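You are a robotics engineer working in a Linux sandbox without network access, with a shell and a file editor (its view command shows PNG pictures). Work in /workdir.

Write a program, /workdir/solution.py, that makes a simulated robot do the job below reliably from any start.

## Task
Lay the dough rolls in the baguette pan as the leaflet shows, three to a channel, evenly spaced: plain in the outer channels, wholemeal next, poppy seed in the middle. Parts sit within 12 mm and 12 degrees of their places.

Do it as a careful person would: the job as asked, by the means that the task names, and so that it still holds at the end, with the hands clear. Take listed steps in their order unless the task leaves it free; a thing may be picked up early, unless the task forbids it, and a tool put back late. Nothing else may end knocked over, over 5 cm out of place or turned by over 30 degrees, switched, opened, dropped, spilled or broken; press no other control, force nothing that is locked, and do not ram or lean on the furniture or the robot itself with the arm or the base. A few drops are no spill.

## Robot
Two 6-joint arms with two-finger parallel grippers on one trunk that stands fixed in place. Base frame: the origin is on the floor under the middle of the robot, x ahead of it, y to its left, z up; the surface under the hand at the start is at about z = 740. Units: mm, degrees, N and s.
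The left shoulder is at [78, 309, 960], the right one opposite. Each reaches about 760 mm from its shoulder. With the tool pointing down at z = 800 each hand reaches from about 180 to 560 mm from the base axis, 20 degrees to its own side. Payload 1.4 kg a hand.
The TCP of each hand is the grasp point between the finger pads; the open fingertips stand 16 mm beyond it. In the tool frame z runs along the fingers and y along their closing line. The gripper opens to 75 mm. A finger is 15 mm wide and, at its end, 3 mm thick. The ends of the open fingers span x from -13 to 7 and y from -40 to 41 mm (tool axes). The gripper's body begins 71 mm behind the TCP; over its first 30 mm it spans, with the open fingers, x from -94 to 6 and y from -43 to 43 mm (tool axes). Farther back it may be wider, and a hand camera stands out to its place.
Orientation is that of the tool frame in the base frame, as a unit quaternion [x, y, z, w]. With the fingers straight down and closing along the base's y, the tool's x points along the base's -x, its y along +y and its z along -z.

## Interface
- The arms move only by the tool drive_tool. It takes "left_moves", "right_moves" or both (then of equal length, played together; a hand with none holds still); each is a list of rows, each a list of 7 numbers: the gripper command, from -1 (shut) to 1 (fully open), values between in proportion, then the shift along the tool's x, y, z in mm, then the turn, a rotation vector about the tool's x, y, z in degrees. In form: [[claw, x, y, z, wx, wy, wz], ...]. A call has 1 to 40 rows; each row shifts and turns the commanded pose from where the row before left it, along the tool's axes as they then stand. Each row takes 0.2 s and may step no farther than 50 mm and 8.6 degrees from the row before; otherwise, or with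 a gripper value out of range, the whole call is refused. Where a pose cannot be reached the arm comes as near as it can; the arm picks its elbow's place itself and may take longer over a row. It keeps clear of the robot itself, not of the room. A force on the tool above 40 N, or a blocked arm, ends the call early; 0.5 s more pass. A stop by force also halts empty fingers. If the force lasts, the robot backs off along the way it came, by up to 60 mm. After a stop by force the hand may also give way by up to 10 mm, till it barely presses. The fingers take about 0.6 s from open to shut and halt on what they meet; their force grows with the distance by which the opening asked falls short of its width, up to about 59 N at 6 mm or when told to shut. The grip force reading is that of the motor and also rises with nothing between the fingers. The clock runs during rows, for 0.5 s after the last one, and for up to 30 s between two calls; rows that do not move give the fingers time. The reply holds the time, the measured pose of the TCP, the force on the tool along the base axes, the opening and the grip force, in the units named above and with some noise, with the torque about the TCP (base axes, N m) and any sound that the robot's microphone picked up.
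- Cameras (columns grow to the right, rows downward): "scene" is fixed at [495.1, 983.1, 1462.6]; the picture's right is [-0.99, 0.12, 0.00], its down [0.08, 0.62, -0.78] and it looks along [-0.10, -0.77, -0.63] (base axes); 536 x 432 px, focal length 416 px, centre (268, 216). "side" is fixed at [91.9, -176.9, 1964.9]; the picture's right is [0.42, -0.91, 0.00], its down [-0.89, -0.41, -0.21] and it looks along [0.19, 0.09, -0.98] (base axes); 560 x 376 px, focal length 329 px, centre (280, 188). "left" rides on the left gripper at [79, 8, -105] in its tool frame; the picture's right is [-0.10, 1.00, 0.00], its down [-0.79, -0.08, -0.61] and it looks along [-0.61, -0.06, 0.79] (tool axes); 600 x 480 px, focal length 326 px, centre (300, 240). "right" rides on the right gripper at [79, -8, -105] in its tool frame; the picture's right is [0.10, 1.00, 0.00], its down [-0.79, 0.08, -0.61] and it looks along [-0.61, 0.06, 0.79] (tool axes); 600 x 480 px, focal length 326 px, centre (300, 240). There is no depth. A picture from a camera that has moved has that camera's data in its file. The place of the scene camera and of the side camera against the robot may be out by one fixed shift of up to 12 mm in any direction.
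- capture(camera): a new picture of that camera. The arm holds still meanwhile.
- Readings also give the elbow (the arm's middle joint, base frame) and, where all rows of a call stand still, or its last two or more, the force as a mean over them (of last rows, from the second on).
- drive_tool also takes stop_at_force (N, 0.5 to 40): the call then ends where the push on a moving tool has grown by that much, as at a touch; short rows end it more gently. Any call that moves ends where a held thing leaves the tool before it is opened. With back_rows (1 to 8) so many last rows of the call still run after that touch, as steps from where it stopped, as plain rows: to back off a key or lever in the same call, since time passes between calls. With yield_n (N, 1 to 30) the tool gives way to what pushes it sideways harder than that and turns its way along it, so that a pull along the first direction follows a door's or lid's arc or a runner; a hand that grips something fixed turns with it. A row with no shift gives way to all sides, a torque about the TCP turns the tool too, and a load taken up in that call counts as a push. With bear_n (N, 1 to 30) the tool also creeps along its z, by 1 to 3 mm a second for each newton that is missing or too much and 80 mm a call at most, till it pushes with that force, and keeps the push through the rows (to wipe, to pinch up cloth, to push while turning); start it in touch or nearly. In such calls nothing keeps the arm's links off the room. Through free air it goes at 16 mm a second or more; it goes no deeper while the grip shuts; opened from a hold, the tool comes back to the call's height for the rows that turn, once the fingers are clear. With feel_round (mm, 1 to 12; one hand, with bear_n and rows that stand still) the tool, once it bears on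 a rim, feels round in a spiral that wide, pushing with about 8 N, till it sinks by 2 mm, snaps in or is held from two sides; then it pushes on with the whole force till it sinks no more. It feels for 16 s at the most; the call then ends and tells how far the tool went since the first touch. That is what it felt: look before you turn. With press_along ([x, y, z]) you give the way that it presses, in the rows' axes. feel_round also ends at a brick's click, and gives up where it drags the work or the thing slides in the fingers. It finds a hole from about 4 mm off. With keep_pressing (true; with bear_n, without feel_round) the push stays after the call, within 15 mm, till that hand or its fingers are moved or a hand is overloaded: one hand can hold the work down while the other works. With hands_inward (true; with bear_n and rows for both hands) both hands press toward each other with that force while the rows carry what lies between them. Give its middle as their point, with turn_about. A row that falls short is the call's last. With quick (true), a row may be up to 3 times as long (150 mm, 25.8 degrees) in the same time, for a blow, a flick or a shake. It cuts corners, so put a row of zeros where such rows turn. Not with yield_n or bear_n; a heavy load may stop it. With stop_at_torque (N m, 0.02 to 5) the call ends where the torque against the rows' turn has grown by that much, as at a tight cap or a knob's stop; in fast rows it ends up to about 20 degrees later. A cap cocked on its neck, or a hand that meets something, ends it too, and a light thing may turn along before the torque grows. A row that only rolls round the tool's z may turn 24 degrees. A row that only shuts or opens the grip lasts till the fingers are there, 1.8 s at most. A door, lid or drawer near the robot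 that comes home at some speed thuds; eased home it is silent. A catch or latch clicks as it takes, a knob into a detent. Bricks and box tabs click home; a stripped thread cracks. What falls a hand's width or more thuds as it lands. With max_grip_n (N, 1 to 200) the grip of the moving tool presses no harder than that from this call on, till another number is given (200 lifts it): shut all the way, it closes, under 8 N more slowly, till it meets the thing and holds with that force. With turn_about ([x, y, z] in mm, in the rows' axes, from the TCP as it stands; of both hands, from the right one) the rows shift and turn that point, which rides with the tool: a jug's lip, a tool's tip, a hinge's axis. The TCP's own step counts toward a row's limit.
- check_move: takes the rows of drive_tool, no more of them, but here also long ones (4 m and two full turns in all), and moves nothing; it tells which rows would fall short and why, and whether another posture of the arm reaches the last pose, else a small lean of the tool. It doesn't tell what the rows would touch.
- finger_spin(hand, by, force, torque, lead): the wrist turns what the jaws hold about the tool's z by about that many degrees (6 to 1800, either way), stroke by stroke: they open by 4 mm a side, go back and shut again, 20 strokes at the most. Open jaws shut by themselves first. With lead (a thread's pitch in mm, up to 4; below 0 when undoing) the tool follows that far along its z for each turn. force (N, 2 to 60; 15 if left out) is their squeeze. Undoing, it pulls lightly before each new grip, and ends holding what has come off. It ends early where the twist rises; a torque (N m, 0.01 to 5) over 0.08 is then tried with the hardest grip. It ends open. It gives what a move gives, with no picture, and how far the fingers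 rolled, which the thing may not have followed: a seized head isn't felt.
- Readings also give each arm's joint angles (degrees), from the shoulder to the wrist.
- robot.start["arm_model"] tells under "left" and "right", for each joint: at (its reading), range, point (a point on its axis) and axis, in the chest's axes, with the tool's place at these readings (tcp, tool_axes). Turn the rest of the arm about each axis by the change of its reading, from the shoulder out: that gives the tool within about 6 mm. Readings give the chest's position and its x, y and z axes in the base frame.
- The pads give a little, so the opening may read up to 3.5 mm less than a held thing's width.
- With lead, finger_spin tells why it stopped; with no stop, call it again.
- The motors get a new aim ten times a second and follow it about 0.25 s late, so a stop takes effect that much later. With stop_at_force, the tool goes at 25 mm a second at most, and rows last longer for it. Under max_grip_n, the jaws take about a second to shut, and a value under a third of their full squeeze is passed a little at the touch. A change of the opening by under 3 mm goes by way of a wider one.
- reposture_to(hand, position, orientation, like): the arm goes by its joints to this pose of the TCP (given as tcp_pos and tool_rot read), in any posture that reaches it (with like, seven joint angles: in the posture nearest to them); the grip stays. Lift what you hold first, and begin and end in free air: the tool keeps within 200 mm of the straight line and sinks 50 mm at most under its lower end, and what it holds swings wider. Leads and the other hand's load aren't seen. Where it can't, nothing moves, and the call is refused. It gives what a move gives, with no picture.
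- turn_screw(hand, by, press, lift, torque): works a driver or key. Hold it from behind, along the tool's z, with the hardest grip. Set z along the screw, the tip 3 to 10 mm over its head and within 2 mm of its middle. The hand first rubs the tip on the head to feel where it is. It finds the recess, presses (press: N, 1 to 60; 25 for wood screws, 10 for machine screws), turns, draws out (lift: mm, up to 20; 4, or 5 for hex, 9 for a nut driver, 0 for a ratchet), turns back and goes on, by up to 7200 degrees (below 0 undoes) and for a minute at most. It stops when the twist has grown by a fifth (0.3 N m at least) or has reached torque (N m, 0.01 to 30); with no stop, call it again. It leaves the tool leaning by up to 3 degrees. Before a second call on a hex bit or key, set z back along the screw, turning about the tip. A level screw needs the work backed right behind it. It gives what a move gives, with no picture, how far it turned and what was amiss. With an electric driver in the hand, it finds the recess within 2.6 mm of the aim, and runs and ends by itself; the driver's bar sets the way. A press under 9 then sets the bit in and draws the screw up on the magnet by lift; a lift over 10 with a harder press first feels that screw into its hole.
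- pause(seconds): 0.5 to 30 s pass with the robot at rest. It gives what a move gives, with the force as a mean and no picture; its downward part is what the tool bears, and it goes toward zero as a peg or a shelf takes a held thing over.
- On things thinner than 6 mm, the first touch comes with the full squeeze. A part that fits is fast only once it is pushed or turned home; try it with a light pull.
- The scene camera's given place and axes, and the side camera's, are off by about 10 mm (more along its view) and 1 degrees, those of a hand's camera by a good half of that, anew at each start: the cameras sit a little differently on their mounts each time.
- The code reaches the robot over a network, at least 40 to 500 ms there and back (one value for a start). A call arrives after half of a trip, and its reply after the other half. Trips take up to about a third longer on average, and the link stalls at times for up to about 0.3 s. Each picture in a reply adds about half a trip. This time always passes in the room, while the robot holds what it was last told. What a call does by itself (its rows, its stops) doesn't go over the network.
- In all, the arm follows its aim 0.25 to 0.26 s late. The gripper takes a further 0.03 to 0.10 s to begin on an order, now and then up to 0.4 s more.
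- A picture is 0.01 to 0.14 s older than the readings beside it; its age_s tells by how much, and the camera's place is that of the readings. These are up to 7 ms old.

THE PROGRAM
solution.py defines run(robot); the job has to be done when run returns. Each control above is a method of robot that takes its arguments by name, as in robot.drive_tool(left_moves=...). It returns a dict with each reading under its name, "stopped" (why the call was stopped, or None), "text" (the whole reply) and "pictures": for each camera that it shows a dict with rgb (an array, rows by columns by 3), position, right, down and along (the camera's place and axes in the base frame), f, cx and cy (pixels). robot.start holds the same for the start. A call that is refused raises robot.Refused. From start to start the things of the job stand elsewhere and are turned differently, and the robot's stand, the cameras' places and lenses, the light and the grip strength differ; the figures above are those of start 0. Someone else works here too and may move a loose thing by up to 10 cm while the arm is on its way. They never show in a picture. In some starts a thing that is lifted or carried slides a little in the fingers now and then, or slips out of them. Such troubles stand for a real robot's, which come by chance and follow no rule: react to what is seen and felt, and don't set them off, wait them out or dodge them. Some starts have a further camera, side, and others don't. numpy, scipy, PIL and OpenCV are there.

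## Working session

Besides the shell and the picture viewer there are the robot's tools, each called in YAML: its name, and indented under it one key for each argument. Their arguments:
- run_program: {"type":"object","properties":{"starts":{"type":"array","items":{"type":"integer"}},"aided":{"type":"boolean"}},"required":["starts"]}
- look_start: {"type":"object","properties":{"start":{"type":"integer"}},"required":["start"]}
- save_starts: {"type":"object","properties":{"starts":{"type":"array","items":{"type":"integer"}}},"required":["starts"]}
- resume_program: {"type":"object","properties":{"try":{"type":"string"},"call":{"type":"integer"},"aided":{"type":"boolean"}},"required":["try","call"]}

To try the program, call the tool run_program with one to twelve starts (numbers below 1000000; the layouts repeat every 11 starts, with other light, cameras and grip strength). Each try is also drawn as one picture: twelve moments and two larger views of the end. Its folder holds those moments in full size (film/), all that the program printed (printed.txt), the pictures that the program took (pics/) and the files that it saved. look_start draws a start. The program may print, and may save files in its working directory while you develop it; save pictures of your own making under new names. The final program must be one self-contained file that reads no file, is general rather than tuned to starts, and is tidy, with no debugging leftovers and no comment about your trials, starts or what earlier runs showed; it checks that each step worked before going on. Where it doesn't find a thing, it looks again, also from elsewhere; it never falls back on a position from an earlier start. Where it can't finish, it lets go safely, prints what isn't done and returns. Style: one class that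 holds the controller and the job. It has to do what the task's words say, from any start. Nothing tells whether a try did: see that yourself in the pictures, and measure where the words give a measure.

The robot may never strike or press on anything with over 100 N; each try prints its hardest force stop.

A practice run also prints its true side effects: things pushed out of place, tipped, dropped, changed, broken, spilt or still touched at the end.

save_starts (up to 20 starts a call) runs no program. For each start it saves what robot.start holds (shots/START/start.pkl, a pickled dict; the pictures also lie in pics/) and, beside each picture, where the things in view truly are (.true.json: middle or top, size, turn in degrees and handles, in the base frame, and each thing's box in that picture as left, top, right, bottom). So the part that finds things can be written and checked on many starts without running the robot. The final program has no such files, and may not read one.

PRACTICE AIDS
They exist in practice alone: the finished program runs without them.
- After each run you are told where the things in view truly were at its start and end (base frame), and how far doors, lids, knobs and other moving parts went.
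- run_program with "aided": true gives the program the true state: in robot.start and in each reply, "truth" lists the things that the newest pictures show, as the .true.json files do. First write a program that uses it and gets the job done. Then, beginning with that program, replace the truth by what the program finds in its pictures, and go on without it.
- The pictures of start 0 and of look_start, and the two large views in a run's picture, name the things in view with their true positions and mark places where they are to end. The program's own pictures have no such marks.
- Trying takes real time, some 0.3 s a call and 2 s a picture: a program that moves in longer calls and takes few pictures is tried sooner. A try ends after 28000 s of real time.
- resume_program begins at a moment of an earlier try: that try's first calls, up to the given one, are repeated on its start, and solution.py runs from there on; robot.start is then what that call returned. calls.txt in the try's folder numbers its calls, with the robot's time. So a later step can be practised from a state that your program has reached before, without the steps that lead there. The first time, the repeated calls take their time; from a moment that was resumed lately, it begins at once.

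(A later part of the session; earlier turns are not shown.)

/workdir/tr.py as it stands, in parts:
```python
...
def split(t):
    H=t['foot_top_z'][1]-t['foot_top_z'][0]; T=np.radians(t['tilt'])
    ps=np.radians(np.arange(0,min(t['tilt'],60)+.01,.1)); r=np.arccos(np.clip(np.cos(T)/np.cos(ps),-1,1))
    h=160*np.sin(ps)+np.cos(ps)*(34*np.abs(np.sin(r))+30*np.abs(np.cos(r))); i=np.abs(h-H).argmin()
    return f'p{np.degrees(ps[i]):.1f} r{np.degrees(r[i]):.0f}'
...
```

run_program:
  starts: [100,101,102,103,104,105,106,107,108,109,110]

```text
start 100: the program ran to its end; ended at 1238 s after 606 calls; force stops 0; side effects: none; picture: runs/043_start100/film.png
truly, at the start (base frame, mm): five channel baguette pan middle [429.0, 85.0, 757.0], turned -90.0 degrees; plain dough roll middle [277.0, 560.0, 767.0], turned -94.0 degrees; poppy seed dough roll middle [335.0, 554.0, 767.0], turned -96.0 degrees; wholemeal dough roll middle [394.0, 553.0, 767.0], turned -94.0 degrees; plain dough roll middle [453.0, 551.0, 767.0], turned -94.0 degrees; wholemeal dough roll middle [510.0, 538.0, 767.0], turned -95.0 degrees; wholemeal dough roll middle [569.0, 537.0, 767.0], turned -96.0 degrees; plain dough roll middle [758.0, 391.0, 756.0], turned -159.0 degrees; poppy seed dough roll middle [753.0, 596.0, 762.0], turned 17.0 degrees; wholemeal dough roll middle [274.0, -361.0, 767.0], turned -87.0 degrees; plain dough roll middle [332.0, -356.0, 767.0], turned -86.0 degrees; plain dough roll middle [390.0, -350.0, 767.0], turned -90.0 degrees; poppy seed dough roll middle [449.0, -352.0, 767.0], turned -90.0 degrees; wholemeal dough roll middle [507.0, -344.0, 767.0], turned -88.0 degrees; plain dough roll middle [586.0, -327.0, 767.0], turned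 -104.0 degrees; wholemeal dough roll middle [726.0, -346.0, 766.0], turned 9.0 degrees
truly, at the end (base frame, mm): five channel baguette pan middle [428.0, 84.0, 757.0], turned -90.0 degrees; plain dough roll middle [272.0, 276.0, 761.0], turned -91.0 degrees; poppy seed dough roll middle [429.0, 274.0, 761.0], turned -91.0 degrees; wholemeal dough roll middle [350.0, 274.0, 761.0], turned -92.0 degrees; plain dough roll middle [584.0, 274.0, 761.0], turned -94.0 degrees; wholemeal dough roll middle [508.0, 86.0, 761.0], turned 88.0 degrees; wholemeal dough roll middle [506.0, 273.0, 761.0], turned -92.0 degrees; plain dough roll middle [274.0, 86.0, 761.0], turned 89.0 degrees; poppy seed dough roll middle [427.0, 84.0, 761.0], turned -92.0 degrees; wholemeal dough roll middle [351.0, -107.0, 761.0], turned 88.0 degrees; plain dough roll middle [272.0, -104.0, 761.0], turned 89.0 degrees; plain dough roll middle [582.0, -107.0, 761.0], turned -91.0 degrees; poppy seed dough roll middle [429.0, -107.0, 761.0], turned 88.0 degrees; wholemeal dough roll middle [507.0, -108.0, 761.0], turned 86.0 degrees; plain dough roll middle [584.0, 84.0, 761.0], turned -89.0 degrees; wholemeal dough roll middle [352.0, 84.0, 761.0], turned 89.0 degrees
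All rolls lie in their places.

start 101: the program ran to its end; ended at 890 s after 459 calls; force stops 0; side effects: none; picture: runs/043_start101/film.png
truly, at the start (base frame, mm): five channel baguette pan middle [380.0, 45.0, 757.0], turned -90.0 degrees; plain dough roll middle [234.0, 525.0, 767.0], turned -89.0 degrees; poppy seed dough roll middle [309.0, 513.0, 767.0], turned -95.0 degrees; wholemeal dough roll middle [368.0, 515.0, 767.0], turned -92.0 degrees; plain dough roll middle [427.0, 514.0, 767.0], turned -92.0 degrees; wholemeal dough roll middle [484.0, 502.0, 767.0], turned -94.0 degrees; wholemeal dough roll middle [543.0, 503.0, 767.0], turned -95.0 degrees; plain dough roll middle [665.0, 553.0, 767.0], turned -93.0 degrees; poppy seed dough roll middle [739.0, 366.0, 756.0], turned -150.0 degrees; wholemeal dough roll middle [209.0, -421.0, 767.0], turned -90.0 degrees; plain dough roll middle [268.0, -419.0, 767.0], turned -90.0 degrees; plain dough roll middle [327.0, -417.0, 767.0], turned -93.0 degrees; poppy seed dough roll middle [385.0, -422.0, 767.0], turned -93.0 degrees; wholemeal dough roll middle [444.0, -418.0, 767.0], turned -92.0 degrees; plain dough roll middle [502.0, -424.0, 767.0], turned -90.0 degrees; wholemeal dough roll middle [627.0, -463.0, 767.0], turned 117.0 degrees
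truly, at the end (base frame, mm): five channel baguette pan middle [380.0, 45.0, 757.0], turned -90.0 degrees; plain dough roll middle [534.0, 233.0, 761.0], turned -93.0 degrees; poppy seed dough roll middle [379.0, 236.0, 761.0], turned -92.0 degrees; wholemeal dough roll middle [301.0, 236.0, 761.0], turned -92.0 degrees; plain dough roll middle [535.0, 43.0, 761.0], turned -91.0 degrees; wholemeal dough roll middle [459.0, 45.0, 761.0], turned 87.0 degrees; wholemeal dough roll middle [456.0, 232.0, 761.0], turned -93.0 degrees; plain dough roll middle [223.0, 236.0, 761.0], turned -92.0 degrees; poppy seed dough roll middle [381.0, 49.0, 761.0], turned 90.0 degrees; wholemeal dough roll middle [303.0, 45.0, 761.0], turned 90.0 degrees; plain dough roll middle [225.0, -143.0, 761.0], turned 89.0 degrees; plain dough roll middle [225.0, 48.0, 761.0], turned 89.0 degrees; poppy seed dough roll middle [379.0, -145.0, 761.0], turned -92.0 degrees; wholemeal dough roll middle [456.0, -146.0, 761.0], turned -92.0 degrees; plain dough roll middle [534.0, -148.0, 761.0], turned -93.0 degrees; wholemeal dough roll middle [301.0, -144.0, 761.0], turned -90.0 degrees
All rolls lie in their places.

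start 102: the program ran to its end; ended at 1671 s after 822 calls; force stops 0; side effects: none; picture: runs/043_start102/film.png
truly, at the start (base frame, mm): five channel baguette pan middle [330.0, 45.0, 757.0], turned -90.0 degrees; plain dough roll middle [159.0, 507.0, 767.0], turned -88.0 degrees; poppy seed dough roll middle [217.0, 506.0, 767.0], turned -91.0 degrees; wholemeal dough roll middle [276.0, 512.0, 767.0], turned -88.0 degrees; plain dough roll middle [334.0, 515.0, 767.0], turned -88.0 degrees; wholemeal dough roll middle [666.0, 326.0, 756.0], turned 14.0 degrees; wholemeal dough roll middle [683.0, 465.0, 755.0], turned 98.0 degrees; plain dough roll middle [448.0, 519.0, 767.0], turned -48.0 degrees; poppy seed dough roll middle [569.0, 512.0, 767.0], turned -89.0 degrees; wholemeal dough roll middle [195.0, -386.0, 767.0], turned -94.0 degrees; plain dough roll middle [253.0, -387.0, 767.0], turned -93.0 degrees; plain dough roll middle [312.0, -388.0, 767.0], turned -96.0 degrees; poppy seed dough roll middle [363.0, -459.0, 767.0], turned 87.0 degrees; wholemeal dough roll middle [429.0, -396.0, 767.0], turned -95.0 degrees; plain dough roll middle [527.0, -463.0, 767.0], turned 33.0 degrees; wholemeal dough roll middle [675.0, -294.0, 755.0], turned 127.0 degrees
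truly, at the end (base frame, mm): five channel baguette pan middle [362.0, 46.0, 757.0], turned -90.0 degrees; plain dough roll middle [208.0, 50.0, 761.0], turned 89.0 degrees; poppy seed dough roll middle [364.0, 51.0, 761.0], turned 89.0 degrees; wholemeal dough roll middle [438.0, 237.0, 761.0], turned -93.0 degrees; plain dough roll middle [207.0, 238.0, 761.0], turned 90.0 degrees; wholemeal dough roll middle [283.0, 48.0, 761.0], turned -90.0 degrees; wholemeal dough roll middle [283.0, 237.0, 761.0], turned -90.0 degrees; plain dough roll middle [519.0, 237.0, 761.0], turned 88.0 degrees; poppy seed dough roll middle [363.0, 236.0, 761.0], turned 89.0 degrees; wholemeal dough roll middle [439.0, 48.0, 761.0], turned -91.0 degrees; plain dough roll middle [206.0, -143.0, 761.0], turned -90.0 degrees; plain dough roll middle [519.0, 48.0, 761.0], turned 90.0 degrees; poppy seed dough roll middle [364.0, -141.0, 761.0], turned 88.0 degrees; wholemeal dough roll middle [439.0, -142.0, 761.0], turned -92.0 degrees; plain dough roll middle [517.0, -143.0, 761.0], turned -92.0 degrees; wholemeal dough roll middle [283.0, -144.0, 761.0], turned -91.0 degrees
All rolls lie in their places.

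start 103: the program ran to its end; ended at 1206 s after 669 calls; force stops 0; side effects: none; picture: runs/043_start103/film.png
truly, at the start (base frame, mm): five channel baguette pan middle [380.0, 45.0, 757.0], turned -90.0 degrees; plain dough roll middle [201.0, 506.0, 767.0], turned -77.0 degrees; poppy seed dough roll middle [284.0, 472.0, 767.0], turned -90.0 degrees; wholemeal dough roll middle [342.0, 478.0, 767.0], turned -88.0 degrees; plain dough roll middle [401.0, 482.0, 767.0], turned -88.0 degrees; wholemeal dough roll middle [459.0, 474.0, 767.0], turned -89.0 degrees; wholemeal dough roll middle [518.0, 480.0, 767.0], turned -90.0 degrees; plain dough roll middle [576.0, 481.0, 767.0], turned -90.0 degrees; poppy seed dough roll middle [706.0, 468.0, 761.0], turned -156.0 degrees; wholemeal dough roll middle [213.0, -381.0, 767.0], turned -91.0 degrees; plain dough roll middle [271.0, -380.0, 767.0], turned -90.0 degrees; plain dough roll middle [330.0, -378.0, 767.0], turned -94.0 degrees; poppy seed dough roll middle [388.0, -385.0, 767.0], turned -94.0 degrees; wholemeal dough roll middle [676.0, -319.0, 755.0], turned 89.0 degrees; plain dough roll middle [506.0, -388.0, 767.0], turned -91.0 degrees; wholemeal dough roll middle [564.0, -392.0, 767.0], turned -92.0 degrees
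truly, at the end (base frame, mm): five channel baguette pan middle [380.0, 45.0, 757.0], turned -90.0 degrees; plain dough roll middle [223.0, 235.0, 761.0], turned -91.0 degrees; poppy seed dough roll middle [379.0, 236.0, 761.0], turned -91.0 degrees; wholemeal dough roll middle [456.0, 235.0, 761.0], turned -92.0 degrees; plain dough roll middle [225.0, 47.0, 761.0], turned 89.0 degrees; wholemeal dough roll middle [456.0, 45.0, 761.0], turned -92.0 degrees; wholemeal dough roll middle [303.0, 236.0, 761.0], turned 89.0 degrees; plain dough roll middle [534.0, 234.0, 761.0], turned -92.0 degrees; poppy seed dough roll middle [381.0, 48.0, 761.0], turned 89.0 degrees; wholemeal dough roll middle [303.0, -143.0, 761.0], turned 90.0 degrees; plain dough roll middle [225.0, -145.0, 761.0], turned 88.0 degrees; plain dough roll middle [537.0, 41.0, 761.0], turned 89.0 degrees; poppy seed dough roll middle [379.0, -144.0, 761.0], turned -91.0 degrees; wholemeal dough roll middle [303.0, 44.0, 761.0], turned 89.0 degrees; plain dough roll middle [534.0, -145.0, 761.0], turned -92.0 degrees; wholemeal dough roll middle [459.0, -145.0, 761.0], turned 89.0 degrees
All rolls lie in their places.

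start 104: the program ran to its end; ended at 1201 s after 642 calls; force stops 0; side effects: none; picture: runs/043_start104/film.png
truly, at the start (base frame, mm): five channel baguette pan middle [380.0, -5.0, 757.0], turned -90.0 degrees; plain dough roll middle [221.0, 425.0, 767.0], turned -85.0 degrees; poppy seed dough roll middle [275.0, 399.0, 767.0], turned 94.0 degrees; wholemeal dough roll middle [338.0, 435.0, 767.0], turned -85.0 degrees; plain dough roll middle [396.0, 441.0, 767.0], turned -85.0 degrees; wholemeal dough roll middle [487.0, 404.0, 767.0], turned 91.0 degrees; wholemeal dough roll middle [742.0, 440.0, 756.0], turned 97.0 degrees; plain dough roll middle [572.0, 448.0, 767.0], turned -87.0 degrees; poppy seed dough roll middle [651.0, 507.0, 767.0], turned 88.0 degrees; wholemeal dough roll middle [192.0, -441.0, 767.0], turned 107.0 degrees; plain dough roll middle [274.0, -432.0, 767.0], turned -90.0 degrees; plain dough roll middle [333.0, -430.0, 767.0], turned -93.0 degrees; poppy seed dough roll middle [391.0, -435.0, 767.0], turned -93.0 degrees; wholemeal dough roll middle [450.0, -431.0, 767.0], turned -91.0 degrees; plain dough roll middle [508.0, -437.0, 767.0], turned -90.0 degrees; wholemeal dough roll middle [636.0, -415.0, 767.0], turned 117.0 degrees
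truly, at the end (base frame, mm): five channel baguette pan middle [380.0, -5.0, 757.0], turned -90.0 degrees; plain dough roll middle [226.0, -7.0, 761.0], turned 88.0 degrees; poppy seed dough roll middle [379.0, -7.0, 761.0], turned -91.0 degrees; wholemeal dough roll middle [457.0, 185.0, 761.0], turned -93.0 degrees; plain dough roll middle [223.0, 185.0, 761.0], turned -92.0 degrees; wholemeal dough roll middle [459.0, -3.0, 761.0], turned 89.0 degrees; wholemeal dough roll middle [303.0, 185.0, 761.0], turned 89.0 degrees; plain dough roll middle [537.0, 186.0, 761.0], turned 89.0 degrees; poppy seed dough roll middle [381.0, 185.0, 761.0], turned 89.0 degrees; wholemeal dough roll middle [303.0, -196.0, 761.0], turned 90.0 degrees; plain dough roll middle [223.0, -196.0, 761.0], turned -90.0 degrees; plain dough roll middle [538.0, -3.0, 761.0], turned 87.0 degrees; poppy seed dough roll middle [381.0, -195.0, 761.0], turned 88.0 degrees; wholemeal dough roll middle [457.0, -194.0, 761.0], turned -92.0 degrees; plain dough roll middle [535.0, -193.0, 761.0], turned -91.0 degrees; wholemeal dough roll middle [301.0, -7.0, 761.0], turned -91.0 degrees
All rolls lie in their places.

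start 105: the program ran to its end; ended at 1355 s after 663 calls; force stops 0; side effects: none; picture: runs/043_start105/film.png
truly, at the start (base frame, mm): five channel baguette pan middle [380.0, -55.0, 757.0], turned -90.0 degrees; plain dough roll middle [266.0, 400.0, 767.0], turned -86.0 degrees; poppy seed dough roll middle [325.0, 401.0, 767.0], turned -89.0 degrees; wholemeal dough roll middle [383.0, 408.0, 767.0], turned -86.0 degrees; plain dough roll middle [441.0, 413.0, 767.0], turned -87.0 degrees; wholemeal dough roll middle [500.0, 407.0, 767.0], turned -88.0 degrees; wholemeal dough roll middle [558.0, 414.0, 767.0], turned -89.0 degrees; plain dough roll middle [617.0, 417.0, 767.0], turned -88.0 degrees; poppy seed dough roll middle [756.0, 384.0, 759.0], turned 144.0 degrees; wholemeal dough roll middle [200.0, -530.0, 767.0], turned 77.0 degrees; plain dough roll middle [275.0, -474.0, 767.0], turned -87.0 degrees; plain dough roll middle [333.0, -469.0, 767.0], turned -91.0 degrees; poppy seed dough roll middle [392.0, -473.0, 767.0], turned -91.0 degrees; wholemeal dough roll middle [709.0, -418.0, 752.0], turned 111.0 degrees; plain dough roll middle [509.0, -470.0, 767.0], turned -88.0 degrees; wholemeal dough roll middle [568.0, -471.0, 767.0], turned -89.0 degrees
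truly, at the end (base frame, mm): five channel baguette pan middle [380.0, -55.0, 757.0], turned -90.0 degrees; plain dough roll middle [225.0, -55.0, 761.0], turned 89.0 degrees; poppy seed dough roll middle [381.0, 135.0, 761.0], turned 89.0 degrees; wholemeal dough roll middle [303.0, 135.0, 761.0], turned 89.0 degrees; plain dough roll middle [535.0, 130.0, 761.0], turned -92.0 degrees; wholemeal dough roll middle [459.0, -56.0, 761.0], turned 88.0 degrees; wholemeal dough roll middle [459.0, 134.0, 761.0], turned 88.0 degrees; plain dough roll middle [223.0, 135.0, 761.0], turned -91.0 degrees; poppy seed dough roll middle [381.0, -57.0, 761.0], turned 89.0 degrees; wholemeal dough roll middle [303.0, -245.0, 761.0], turned 89.0 degrees; plain dough roll middle [223.0, -244.0, 761.0], turned -91.0 degrees; plain dough roll middle [535.0, -248.0, 761.0], turned -93.0 degrees; poppy seed dough roll middle [379.0, -245.0, 761.0], turned -92.0 degrees; wholemeal dough roll middle [301.0, -59.0, 761.0], turned -91.0 degrees; plain dough roll middle [538.0, -61.0, 761.0], turned 86.0 degrees; wholemeal dough roll middle [459.0, -245.0, 761.0], turned 89.0 degrees
All rolls lie in their places.

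start 106: the program ran to its end; ended at 1217 s after 640 calls; force stops 0; side effects: none; picture: runs/043_start106/film.png
truly, at the start (base frame, mm): five channel baguette pan middle [380.0, 95.0, 757.0], turned -90.0 degrees; plain dough roll middle [235.0, 545.0, 767.0], turned -86.0 degrees; poppy seed dough roll middle [294.0, 546.0, 767.0], turned -89.0 degrees; wholemeal dough roll middle [352.0, 553.0, 767.0], turned -86.0 degrees; plain dough roll middle [411.0, 558.0, 767.0], turned -86.0 degrees; wholemeal dough roll middle [469.0, 552.0, 767.0], turned -88.0 degrees; wholemeal dough roll middle [528.0, 560.0, 767.0], turned -89.0 degrees; plain dough roll middle [586.0, 562.0, 767.0], turned -88.0 degrees; poppy seed dough roll middle [699.0, 538.0, 756.0], turned 86.0 degrees; wholemeal dough roll middle [229.0, -367.0, 767.0], turned -87.0 degrees; plain dough roll middle [288.0, -362.0, 767.0], turned -86.0 degrees; plain dough roll middle [346.0, -355.0, 767.0], turned -89.0 degrees; poppy seed dough roll middle [405.0, -357.0, 767.0], turned -90.0 degrees; wholemeal dough roll middle [463.0, -350.0, 767.0], turned -88.0 degrees; plain dough roll middle [747.0, -332.0, 752.0], turned -95.0 degrees; wholemeal dough roll middle [590.0, -317.0, 767.0], turned 105.0 degrees
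truly, at the end (base frame, mm): five channel baguette pan middle [380.0, 95.0, 757.0], turned -90.0 degrees; plain dough roll middle [223.0, 286.0, 761.0], turned -91.0 degrees; poppy seed dough roll middle [379.0, 285.0, 761.0], turned -91.0 degrees; wholemeal dough roll middle [301.0, 286.0, 761.0], turned -91.0 degrees; plain dough roll middle [538.0, 98.0, 761.0], turned 88.0 degrees; wholemeal dough roll middle [460.0, 96.0, 761.0], turned 88.0 degrees; wholemeal dough roll middle [457.0, 286.0, 761.0], turned -91.0 degrees; plain dough roll middle [538.0, 284.0, 761.0], turned 87.0 degrees; poppy seed dough roll middle [381.0, 97.0, 761.0], turned 89.0 degrees; wholemeal dough roll middle [303.0, -93.0, 761.0], turned 89.0 degrees; plain dough roll middle [225.0, -95.0, 761.0], turned 89.0 degrees; plain dough roll middle [535.0, -91.0, 761.0], turned -92.0 degrees; poppy seed dough roll middle [381.0, -95.0, 761.0], turned 89.0 degrees; wholemeal dough roll middle [457.0, -96.0, 761.0], turned -91.0 degrees; plain dough roll middle [223.0, 93.0, 761.0], turned -91.0 degrees; wholemeal dough roll middle [301.0, 93.0, 761.0], turned -92.0 degrees
All rolls lie in their places.

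start 107: the program ran to its end; ended at 1229 s after 638 calls; force stops 0; side effects: none; picture: runs/043_start107/film.png
truly, at the start (base frame, mm): five channel baguette pan middle [430.0, 95.0, 757.0], turned -90.0 degrees; plain dough roll middle [261.0, 525.0, 767.0], turned 79.0 degrees; poppy seed dough roll middle [339.0, 500.0, 767.0], turned -88.0 degrees; wholemeal dough roll middle [397.0, 538.0, 767.0], turned -91.0 degrees; plain dough roll middle [459.0, 524.0, 767.0], turned -91.0 degrees; wholemeal dough roll middle [514.0, 528.0, 767.0], turned -92.0 degrees; wholemeal dough roll middle [763.0, 471.0, 756.0], turned 106.0 degrees; plain dough roll middle [631.0, 529.0, 767.0], turned -92.0 degrees; poppy seed dough roll middle [689.0, 525.0, 767.0], turned -92.0 degrees; wholemeal dough roll middle [275.0, -364.0, 767.0], turned -92.0 degrees; plain dough roll middle [334.0, -363.0, 767.0], turned -91.0 degrees; plain dough roll middle [393.0, -362.0, 767.0], turned -95.0 degrees; poppy seed dough roll middle [702.0, -423.0, 767.0], turned -75.0 degrees; wholemeal dough roll middle [509.0, -415.0, 767.0], turned 90.0 degrees; plain dough roll middle [568.0, -375.0, 767.0], turned -92.0 degrees; wholemeal dough roll middle [618.0, -446.0, 767.0], turned 91.0 degrees
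truly, at the end (base frame, mm): five channel baguette pan middle [430.0, 95.0, 757.0], turned -90.0 degrees; plain dough roll middle [275.0, 286.0, 761.0], turned 88.0 degrees; poppy seed dough roll middle [431.0, 99.0, 761.0], turned 89.0 degrees; wholemeal dough roll middle [506.0, 284.0, 761.0], turned -92.0 degrees; plain dough roll middle [585.0, 96.0, 761.0], turned -91.0 degrees; wholemeal dough roll middle [509.0, 95.0, 761.0], turned 89.0 degrees; wholemeal dough roll middle [350.0, 286.0, 761.0], turned -91.0 degrees; plain dough roll middle [585.0, 284.0, 761.0], turned -90.0 degrees; poppy seed dough roll middle [428.0, 285.0, 761.0], turned -91.0 degrees; wholemeal dough roll middle [507.0, -94.0, 761.0], turned -91.0 degrees; plain dough roll middle [275.0, -94.0, 761.0], turned 89.0 degrees; plain dough roll middle [275.0, 96.0, 761.0], turned 89.0 degrees; poppy seed dough roll middle [431.0, -95.0, 761.0], turned 88.0 degrees; wholemeal dough roll middle [351.0, -97.0, 761.0], turned -90.0 degrees; plain dough roll middle [584.0, -95.0, 761.0], turned -92.0 degrees; wholemeal dough roll middle [353.0, 91.0, 761.0], turned 89.0 degrees
All rolls lie in their places.

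start 108: the program ran to its end; ended at 1079 s after 543 calls; force stops 0; side effects: none; picture: runs/043_start108/film.png
truly, at the start (base frame, mm): five channel baguette pan middle [380.0, -5.0, 757.0], turned -90.0 degrees; plain dough roll middle [216.0, 437.0, 767.0], turned -88.0 degrees; poppy seed dough roll middle [274.0, 436.0, 767.0], turned -91.0 degrees; wholemeal dough roll middle [333.0, 441.0, 767.0], turned -89.0 degrees; plain dough roll middle [391.0, 443.0, 767.0], turned -89.0 degrees; wholemeal dough roll middle [450.0, 436.0, 767.0], turned -90.0 degrees; wholemeal dough roll middle [509.0, 440.0, 767.0], turned -91.0 degrees; plain dough roll middle [692.0, 491.0, 762.0], turned -28.0 degrees; poppy seed dough roll middle [716.0, 366.0, 759.0], turned -21.0 degrees; wholemeal dough roll middle [225.0, -433.0, 767.0], turned -90.0 degrees; plain dough roll middle [284.0, -431.0, 767.0], turned -90.0 degrees; plain dough roll middle [343.0, -428.0, 767.0], turned -93.0 degrees; poppy seed dough roll middle [401.0, -434.0, 767.0], turned -93.0 degrees; wholemeal dough roll middle [458.0, -483.0, 767.0], turned 95.0 degrees; plain dough roll middle [555.0, -404.0, 767.0], turned -94.0 degrees; wholemeal dough roll middle [649.0, -324.0, 763.0], turned 76.0 degrees
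truly, at the end (base frame, mm): five channel baguette pan middle [380.0, -5.0, 757.0], turned -90.0 degrees; plain dough roll middle [225.0, -5.0, 761.0], turned 88.0 degrees; poppy seed dough roll middle [379.0, 185.0, 761.0], turned -92.0 degrees; wholemeal dough roll middle [301.0, 187.0, 761.0], turned -90.0 degrees; plain dough roll middle [535.0, 186.0, 761.0], turned -93.0 degrees; wholemeal dough roll middle [459.0, 0.0, 761.0], turned 88.0 degrees; wholemeal dough roll middle [457.0, 187.0, 761.0], turned -91.0 degrees; plain dough roll middle [225.0, 186.0, 761.0], turned 90.0 degrees; poppy seed dough roll middle [379.0, -1.0, 761.0], turned -91.0 degrees; wholemeal dough roll middle [456.0, -196.0, 761.0], turned -92.0 degrees; plain dough roll middle [223.0, -196.0, 761.0], turned -90.0 degrees; plain dough roll middle [535.0, -193.0, 761.0], turned -92.0 degrees; poppy seed dough roll middle [379.0, -194.0, 761.0], turned -92.0 degrees; wholemeal dough roll middle [303.0, -194.0, 761.0], turned 88.0 degrees; plain dough roll middle [535.0, -6.0, 761.0], turned -90.0 degrees; wholemeal dough roll middle [303.0, -6.0, 761.0], turned 88.0 degrees
All rolls lie in their places.

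start 109: the program ran to its end; ended at 1495 s after 852 calls; force stops 0; side effects: none; picture: runs/043_start109/film.png
truly, at the start (base frame, mm): five channel baguette pan middle [430.0, -55.0, 757.0], turned -90.0 degrees; plain dough roll middle [241.0, 423.0, 767.0], turned 79.0 degrees; poppy seed dough roll middle [323.0, 364.0, 767.0], turned -92.0 degrees; wholemeal dough roll middle [382.0, 367.0, 767.0], turned -90.0 degrees; plain dough roll middle [440.0, 369.0, 767.0], turned -90.0 degrees; wholemeal dough roll middle [669.0, 421.0, 767.0], turned -96.0 degrees; wholemeal dough roll middle [767.0, 439.0, 756.0], turned 100.0 degrees; plain dough roll middle [583.0, 349.0, 767.0], turned 110.0 degrees; poppy seed dough roll middle [763.0, 244.0, 759.0], turned 159.0 degrees; wholemeal dough roll middle [278.0, -504.0, 767.0], turned -88.0 degrees; plain dough roll middle [337.0, -500.0, 767.0], turned -87.0 degrees; plain dough roll middle [395.0, -495.0, 767.0], turned -91.0 degrees; poppy seed dough roll middle [774.0, -457.0, 752.0], turned 118.0 degrees; wholemeal dough roll middle [463.0, -462.0, 767.0], turned 79.0 degrees; plain dough roll middle [576.0, -476.0, 767.0], turned 88.0 degrees; wholemeal dough roll middle [630.0, -496.0, 767.0], turned -89.0 degrees
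truly, at the end (base frame, mm): five channel baguette pan middle [429.0, -55.0, 757.0], turned -90.0 degrees; plain dough roll middle [272.0, -54.0, 761.0], turned -91.0 degrees; poppy seed dough roll middle [427.0, 134.0, 761.0], turned -93.0 degrees; wholemeal dough roll middle [505.0, 136.0, 761.0], turned -92.0 degrees; plain dough roll middle [274.0, 139.0, 761.0], turned 89.0 degrees; wholemeal dough roll middle [349.0, 136.0, 761.0], turned -91.0 degrees; wholemeal dough roll middle [350.0, -52.0, 761.0], turned -91.0 degrees; plain dough roll middle [586.0, 135.0, 761.0], turned 87.0 degrees; poppy seed dough roll middle [428.0, -53.0, 761.0], turned -92.0 degrees; wholemeal dough roll middle [350.0, -243.0, 761.0], turned -91.0 degrees; plain dough roll middle [272.0, -244.0, 761.0], turned -91.0 degrees; plain dough roll middle [584.0, -242.0, 761.0], turned -93.0 degrees; poppy seed dough roll middle [430.0, -240.0, 761.0], turned 91.0 degrees; wholemeal dough roll middle [506.0, -56.0, 761.0], turned -92.0 degrees; plain dough roll middle [584.0, -53.0, 761.0], turned -91.0 degrees; wholemeal dough roll middle [509.0, -244.0, 761.0], turned 87.0 degrees
All rolls lie in their places.

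start 110: the program ran to its end; ended at 875 s after 488 calls; force stops 0; side effects: none; picture: runs/043_start110/film.png
truly, at the start (base frame, mm): five channel baguette pan middle [380.0, -5.0, 757.0], turned -90.0 degrees; plain dough roll middle [238.0, 413.0, 767.0], turned -86.0 degrees; poppy seed dough roll middle [296.0, 414.0, 767.0], turned -88.0 degrees; wholemeal dough roll middle [354.0, 422.0, 767.0], turned -86.0 degrees; plain dough roll middle [413.0, 427.0, 767.0], turned -86.0 degrees; wholemeal dough roll middle [727.0, 319.0, 756.0], turned 67.0 degrees; wholemeal dough roll middle [494.0, 397.0, 767.0], turned 72.0 degrees; plain dough roll middle [588.0, 433.0, 767.0], turned -88.0 degrees; poppy seed dough roll middle [664.0, 514.0, 767.0], turned -65.0 degrees; wholemeal dough roll middle [220.0, -440.0, 767.0], turned 84.0 degrees; plain dough roll middle [284.0, -427.0, 767.0], turned -92.0 degrees; plain dough roll middle [343.0, -427.0, 767.0], turned -95.0 degrees; poppy seed dough roll middle [401.0, -435.0, 767.0], turned -96.0 degrees; wholemeal dough roll middle [460.0, -433.0, 767.0], turned -94.0 degrees; plain dough roll middle [518.0, -442.0, 767.0], turned -92.0 degrees; wholemeal dough roll middle [654.0, -407.0, 767.0], turned -51.0 degrees
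truly, at the end (base frame, mm): five channel baguette pan middle [380.0, -5.0, 757.0], turned -90.0 degrees; plain dough roll middle [223.0, -2.0, 761.0], turned -91.0 degrees; poppy seed dough roll middle [381.0, -4.0, 761.0], turned 89.0 degrees; wholemeal dough roll middle [301.0, 182.0, 761.0], turned -91.0 degrees; plain dough roll middle [534.0, 183.0, 761.0], turned -93.0 degrees; wholemeal dough roll middle [303.0, -3.0, 761.0], turned 88.0 degrees; wholemeal dough roll middle [460.0, 186.0, 761.0], turned 87.0 degrees; plain dough roll middle [225.0, 185.0, 761.0], turned 89.0 degrees; poppy seed dough roll middle [381.0, 184.0, 761.0], turned 88.0 degrees; wholemeal dough roll middle [459.0, -195.0, 761.0], turned 88.0 degrees; plain dough roll middle [223.0, -193.0, 761.0], turned -91.0 degrees; plain dough roll middle [537.0, -5.0, 761.0], turned 88.0 degrees; poppy seed dough roll middle [379.0, -196.0, 761.0], turned -92.0 degrees; wholemeal dough roll middle [459.0, -7.0, 761.0], turned 89.0 degrees; plain dough roll middle [535.0, -192.0, 761.0], turned -93.0 degrees; wholemeal dough roll middle [301.0, -194.0, 761.0], turned -91.0 degrees
All rolls lie in their places.
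```

```bash
cd /workdir && ls runs/043_start100 runs/043_start100/film; head -5 runs/043_start100/calls.txt | cut -c1-300; for d in runs/043_*; do echo $d slips $(grep -c "left the tool" $d/calls.txt) thud $(grep -ci "thud" $d/calls.txt) stop $(grep -ci "stop" $d/calls.txt); done; ls runs/043* -d; ls runs | grep -v start
```

```text
runs/043_start100:
calls.txt
film
film.png
pics
printed.txt
solution.py

runs/043_start100/film:
00_0s.png
01_40s.png
02_106s.png
03_154s.png
04_220s.png
05_309s.png
06_390s.png
07_541s.png
08_745s.png
09_919s.png
10_1077s.png
11_1238s.png
1 3.4 s drive_tool
2 6.5 s drive_tool
3 6.8 s capture
4 10.3 s drive_tool
5 10.6 s capture
runs/043_start100 slips 0 thud 0 stop 0
runs/043_start101 slips 0 thud 0 stop 0
runs/043_start102 slips 0 thud 0 stop 0
runs/043_start103 slips 0 thud 0 stop 0
runs/043_start104 slips 0 thud 0 stop 0
runs/043_start105 slips 0 thud 0 stop 0
runs/043_start106 slips 0 thud 0 stop 0
runs/043_start107 slips 0 thud 0 stop 0
runs/043_start108 slips 0 thud 0 stop 0
runs/043_start109 slips 0 thud 0 stop 0
runs/043_start110 slips 0 thud 0 stop 0
runs/043_start100
runs/043_start101
runs/043_start102
runs/043_start103
runs/043_start104
runs/043_start105
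runs/043_start106
runs/043_start107
runs/043_start108
runs/043_start109
runs/043_start110
```

View /workdir/runs/043_start109/film.png

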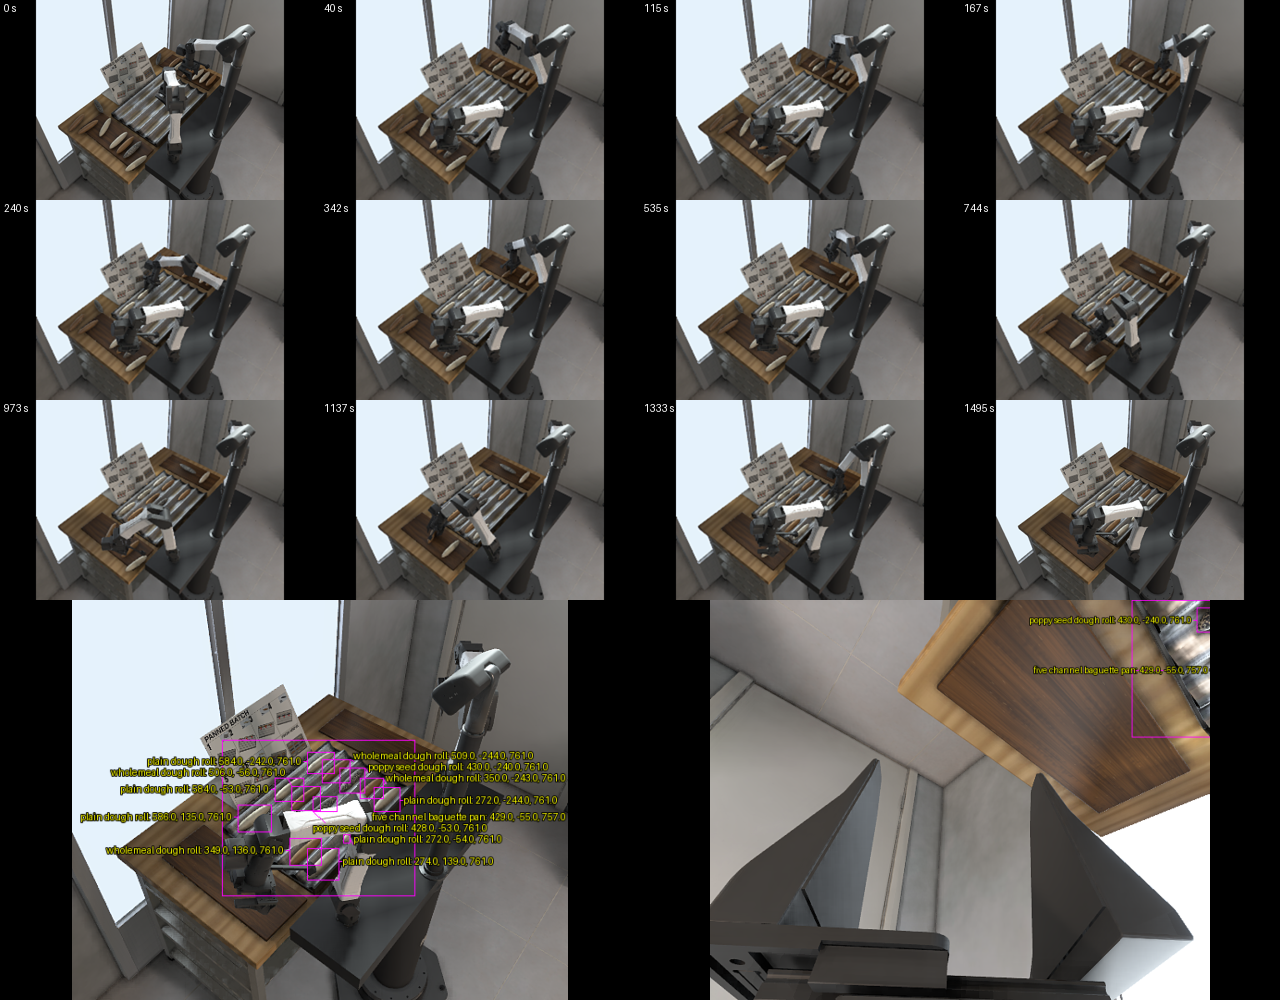

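```bash
cd /workdir && cat > cs.py <<'E'
import sys,glob
for d in sorted(sum((glob.glob(f'runs/{a}*') for a in sys.argv[1:]),[])):
    C=[l.split()[3] for l in open(d+'/calls.txt') if len(l.split())>3]
    s=''.join('R' if c=='reposture_to' else '.' for c in C)
    import re
    print(d,'stops',[m.start() for m in re.finditer('RR',s)],'single',len(re.findall(r'\.R\.',s)))
E
python3 cs.py 042 043; ls runs/043_start109/pics | tail -8; ls runs/043_start109/pics | wc -l
```

```text
runs/042_start78 stops [] single 0
runs/042_start79 stops [] single 0
runs/042_start80 stops [465, 679] single 0
runs/042_start81 stops [139, 279, 412, 447] single 0
runs/042_start82 stops [88, 537, 619] single 0
runs/042_start83 stops [349, 393] single 0
runs/042_start84 stops [] single 0
runs/042_start85 stops [469] single 0
runs/043_start100 stops [183, 273] single 0
runs/043_start101 stops [] single 0
runs/043_start102 stops [120, 214, 375, 677] single 0
runs/043_start103 stops [45, 68] single 0
runs/043_start104 stops [186, 297, 316] single 0
runs/043_start105 stops [283, 574] single 0
runs/043_start106 stops [] single 0
runs/043_start107 stops [117] single 0
runs/043_start108 stops [434] single 0
runs/043_start109 stops [221, 622] single 0
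runs/043_start110 stops [] single 0
899_left.json
899_left.png
902_right.json
902_right.png
905_right.json
905_right.png
908_left.json
908_left.png
458
```

```bash
cd /workdir && cat > endv.py <<'E'
import sys,glob,re,cv2,numpy as np
rows=[]
for s in sys.argv[1:]:
    d=glob.glob(f'runs/{s}')[0]
    P=sorted(glob.glob(d+'/pics/*.png'),key=lambda p:int(p.split('/')[-1].split('_')[0]))[-4:]
    ims=[cv2.imread(p)[:330] for p in P]
    cv2.putText(ims[0],s,(5,20),0,0.7,(0,255,255),2)
    rows.append(np.hstack(ims))
cv2.imwrite('v/end.png',cv2.resize(np.vstack(rows),None,fx=0.8,fy=0.8,interpolation=cv2.INTER_AREA))
E
python3 endv.py 043_start100 043_start101 043_start102 043_start103 043_start104 043_start105; cp v/end.png v/end_a.png; python3 endv.py 043_start106 043_start107 043_start108 043_start109 043_start110; cp v/end.png v/end_b.png
```

```text
(no output)
```

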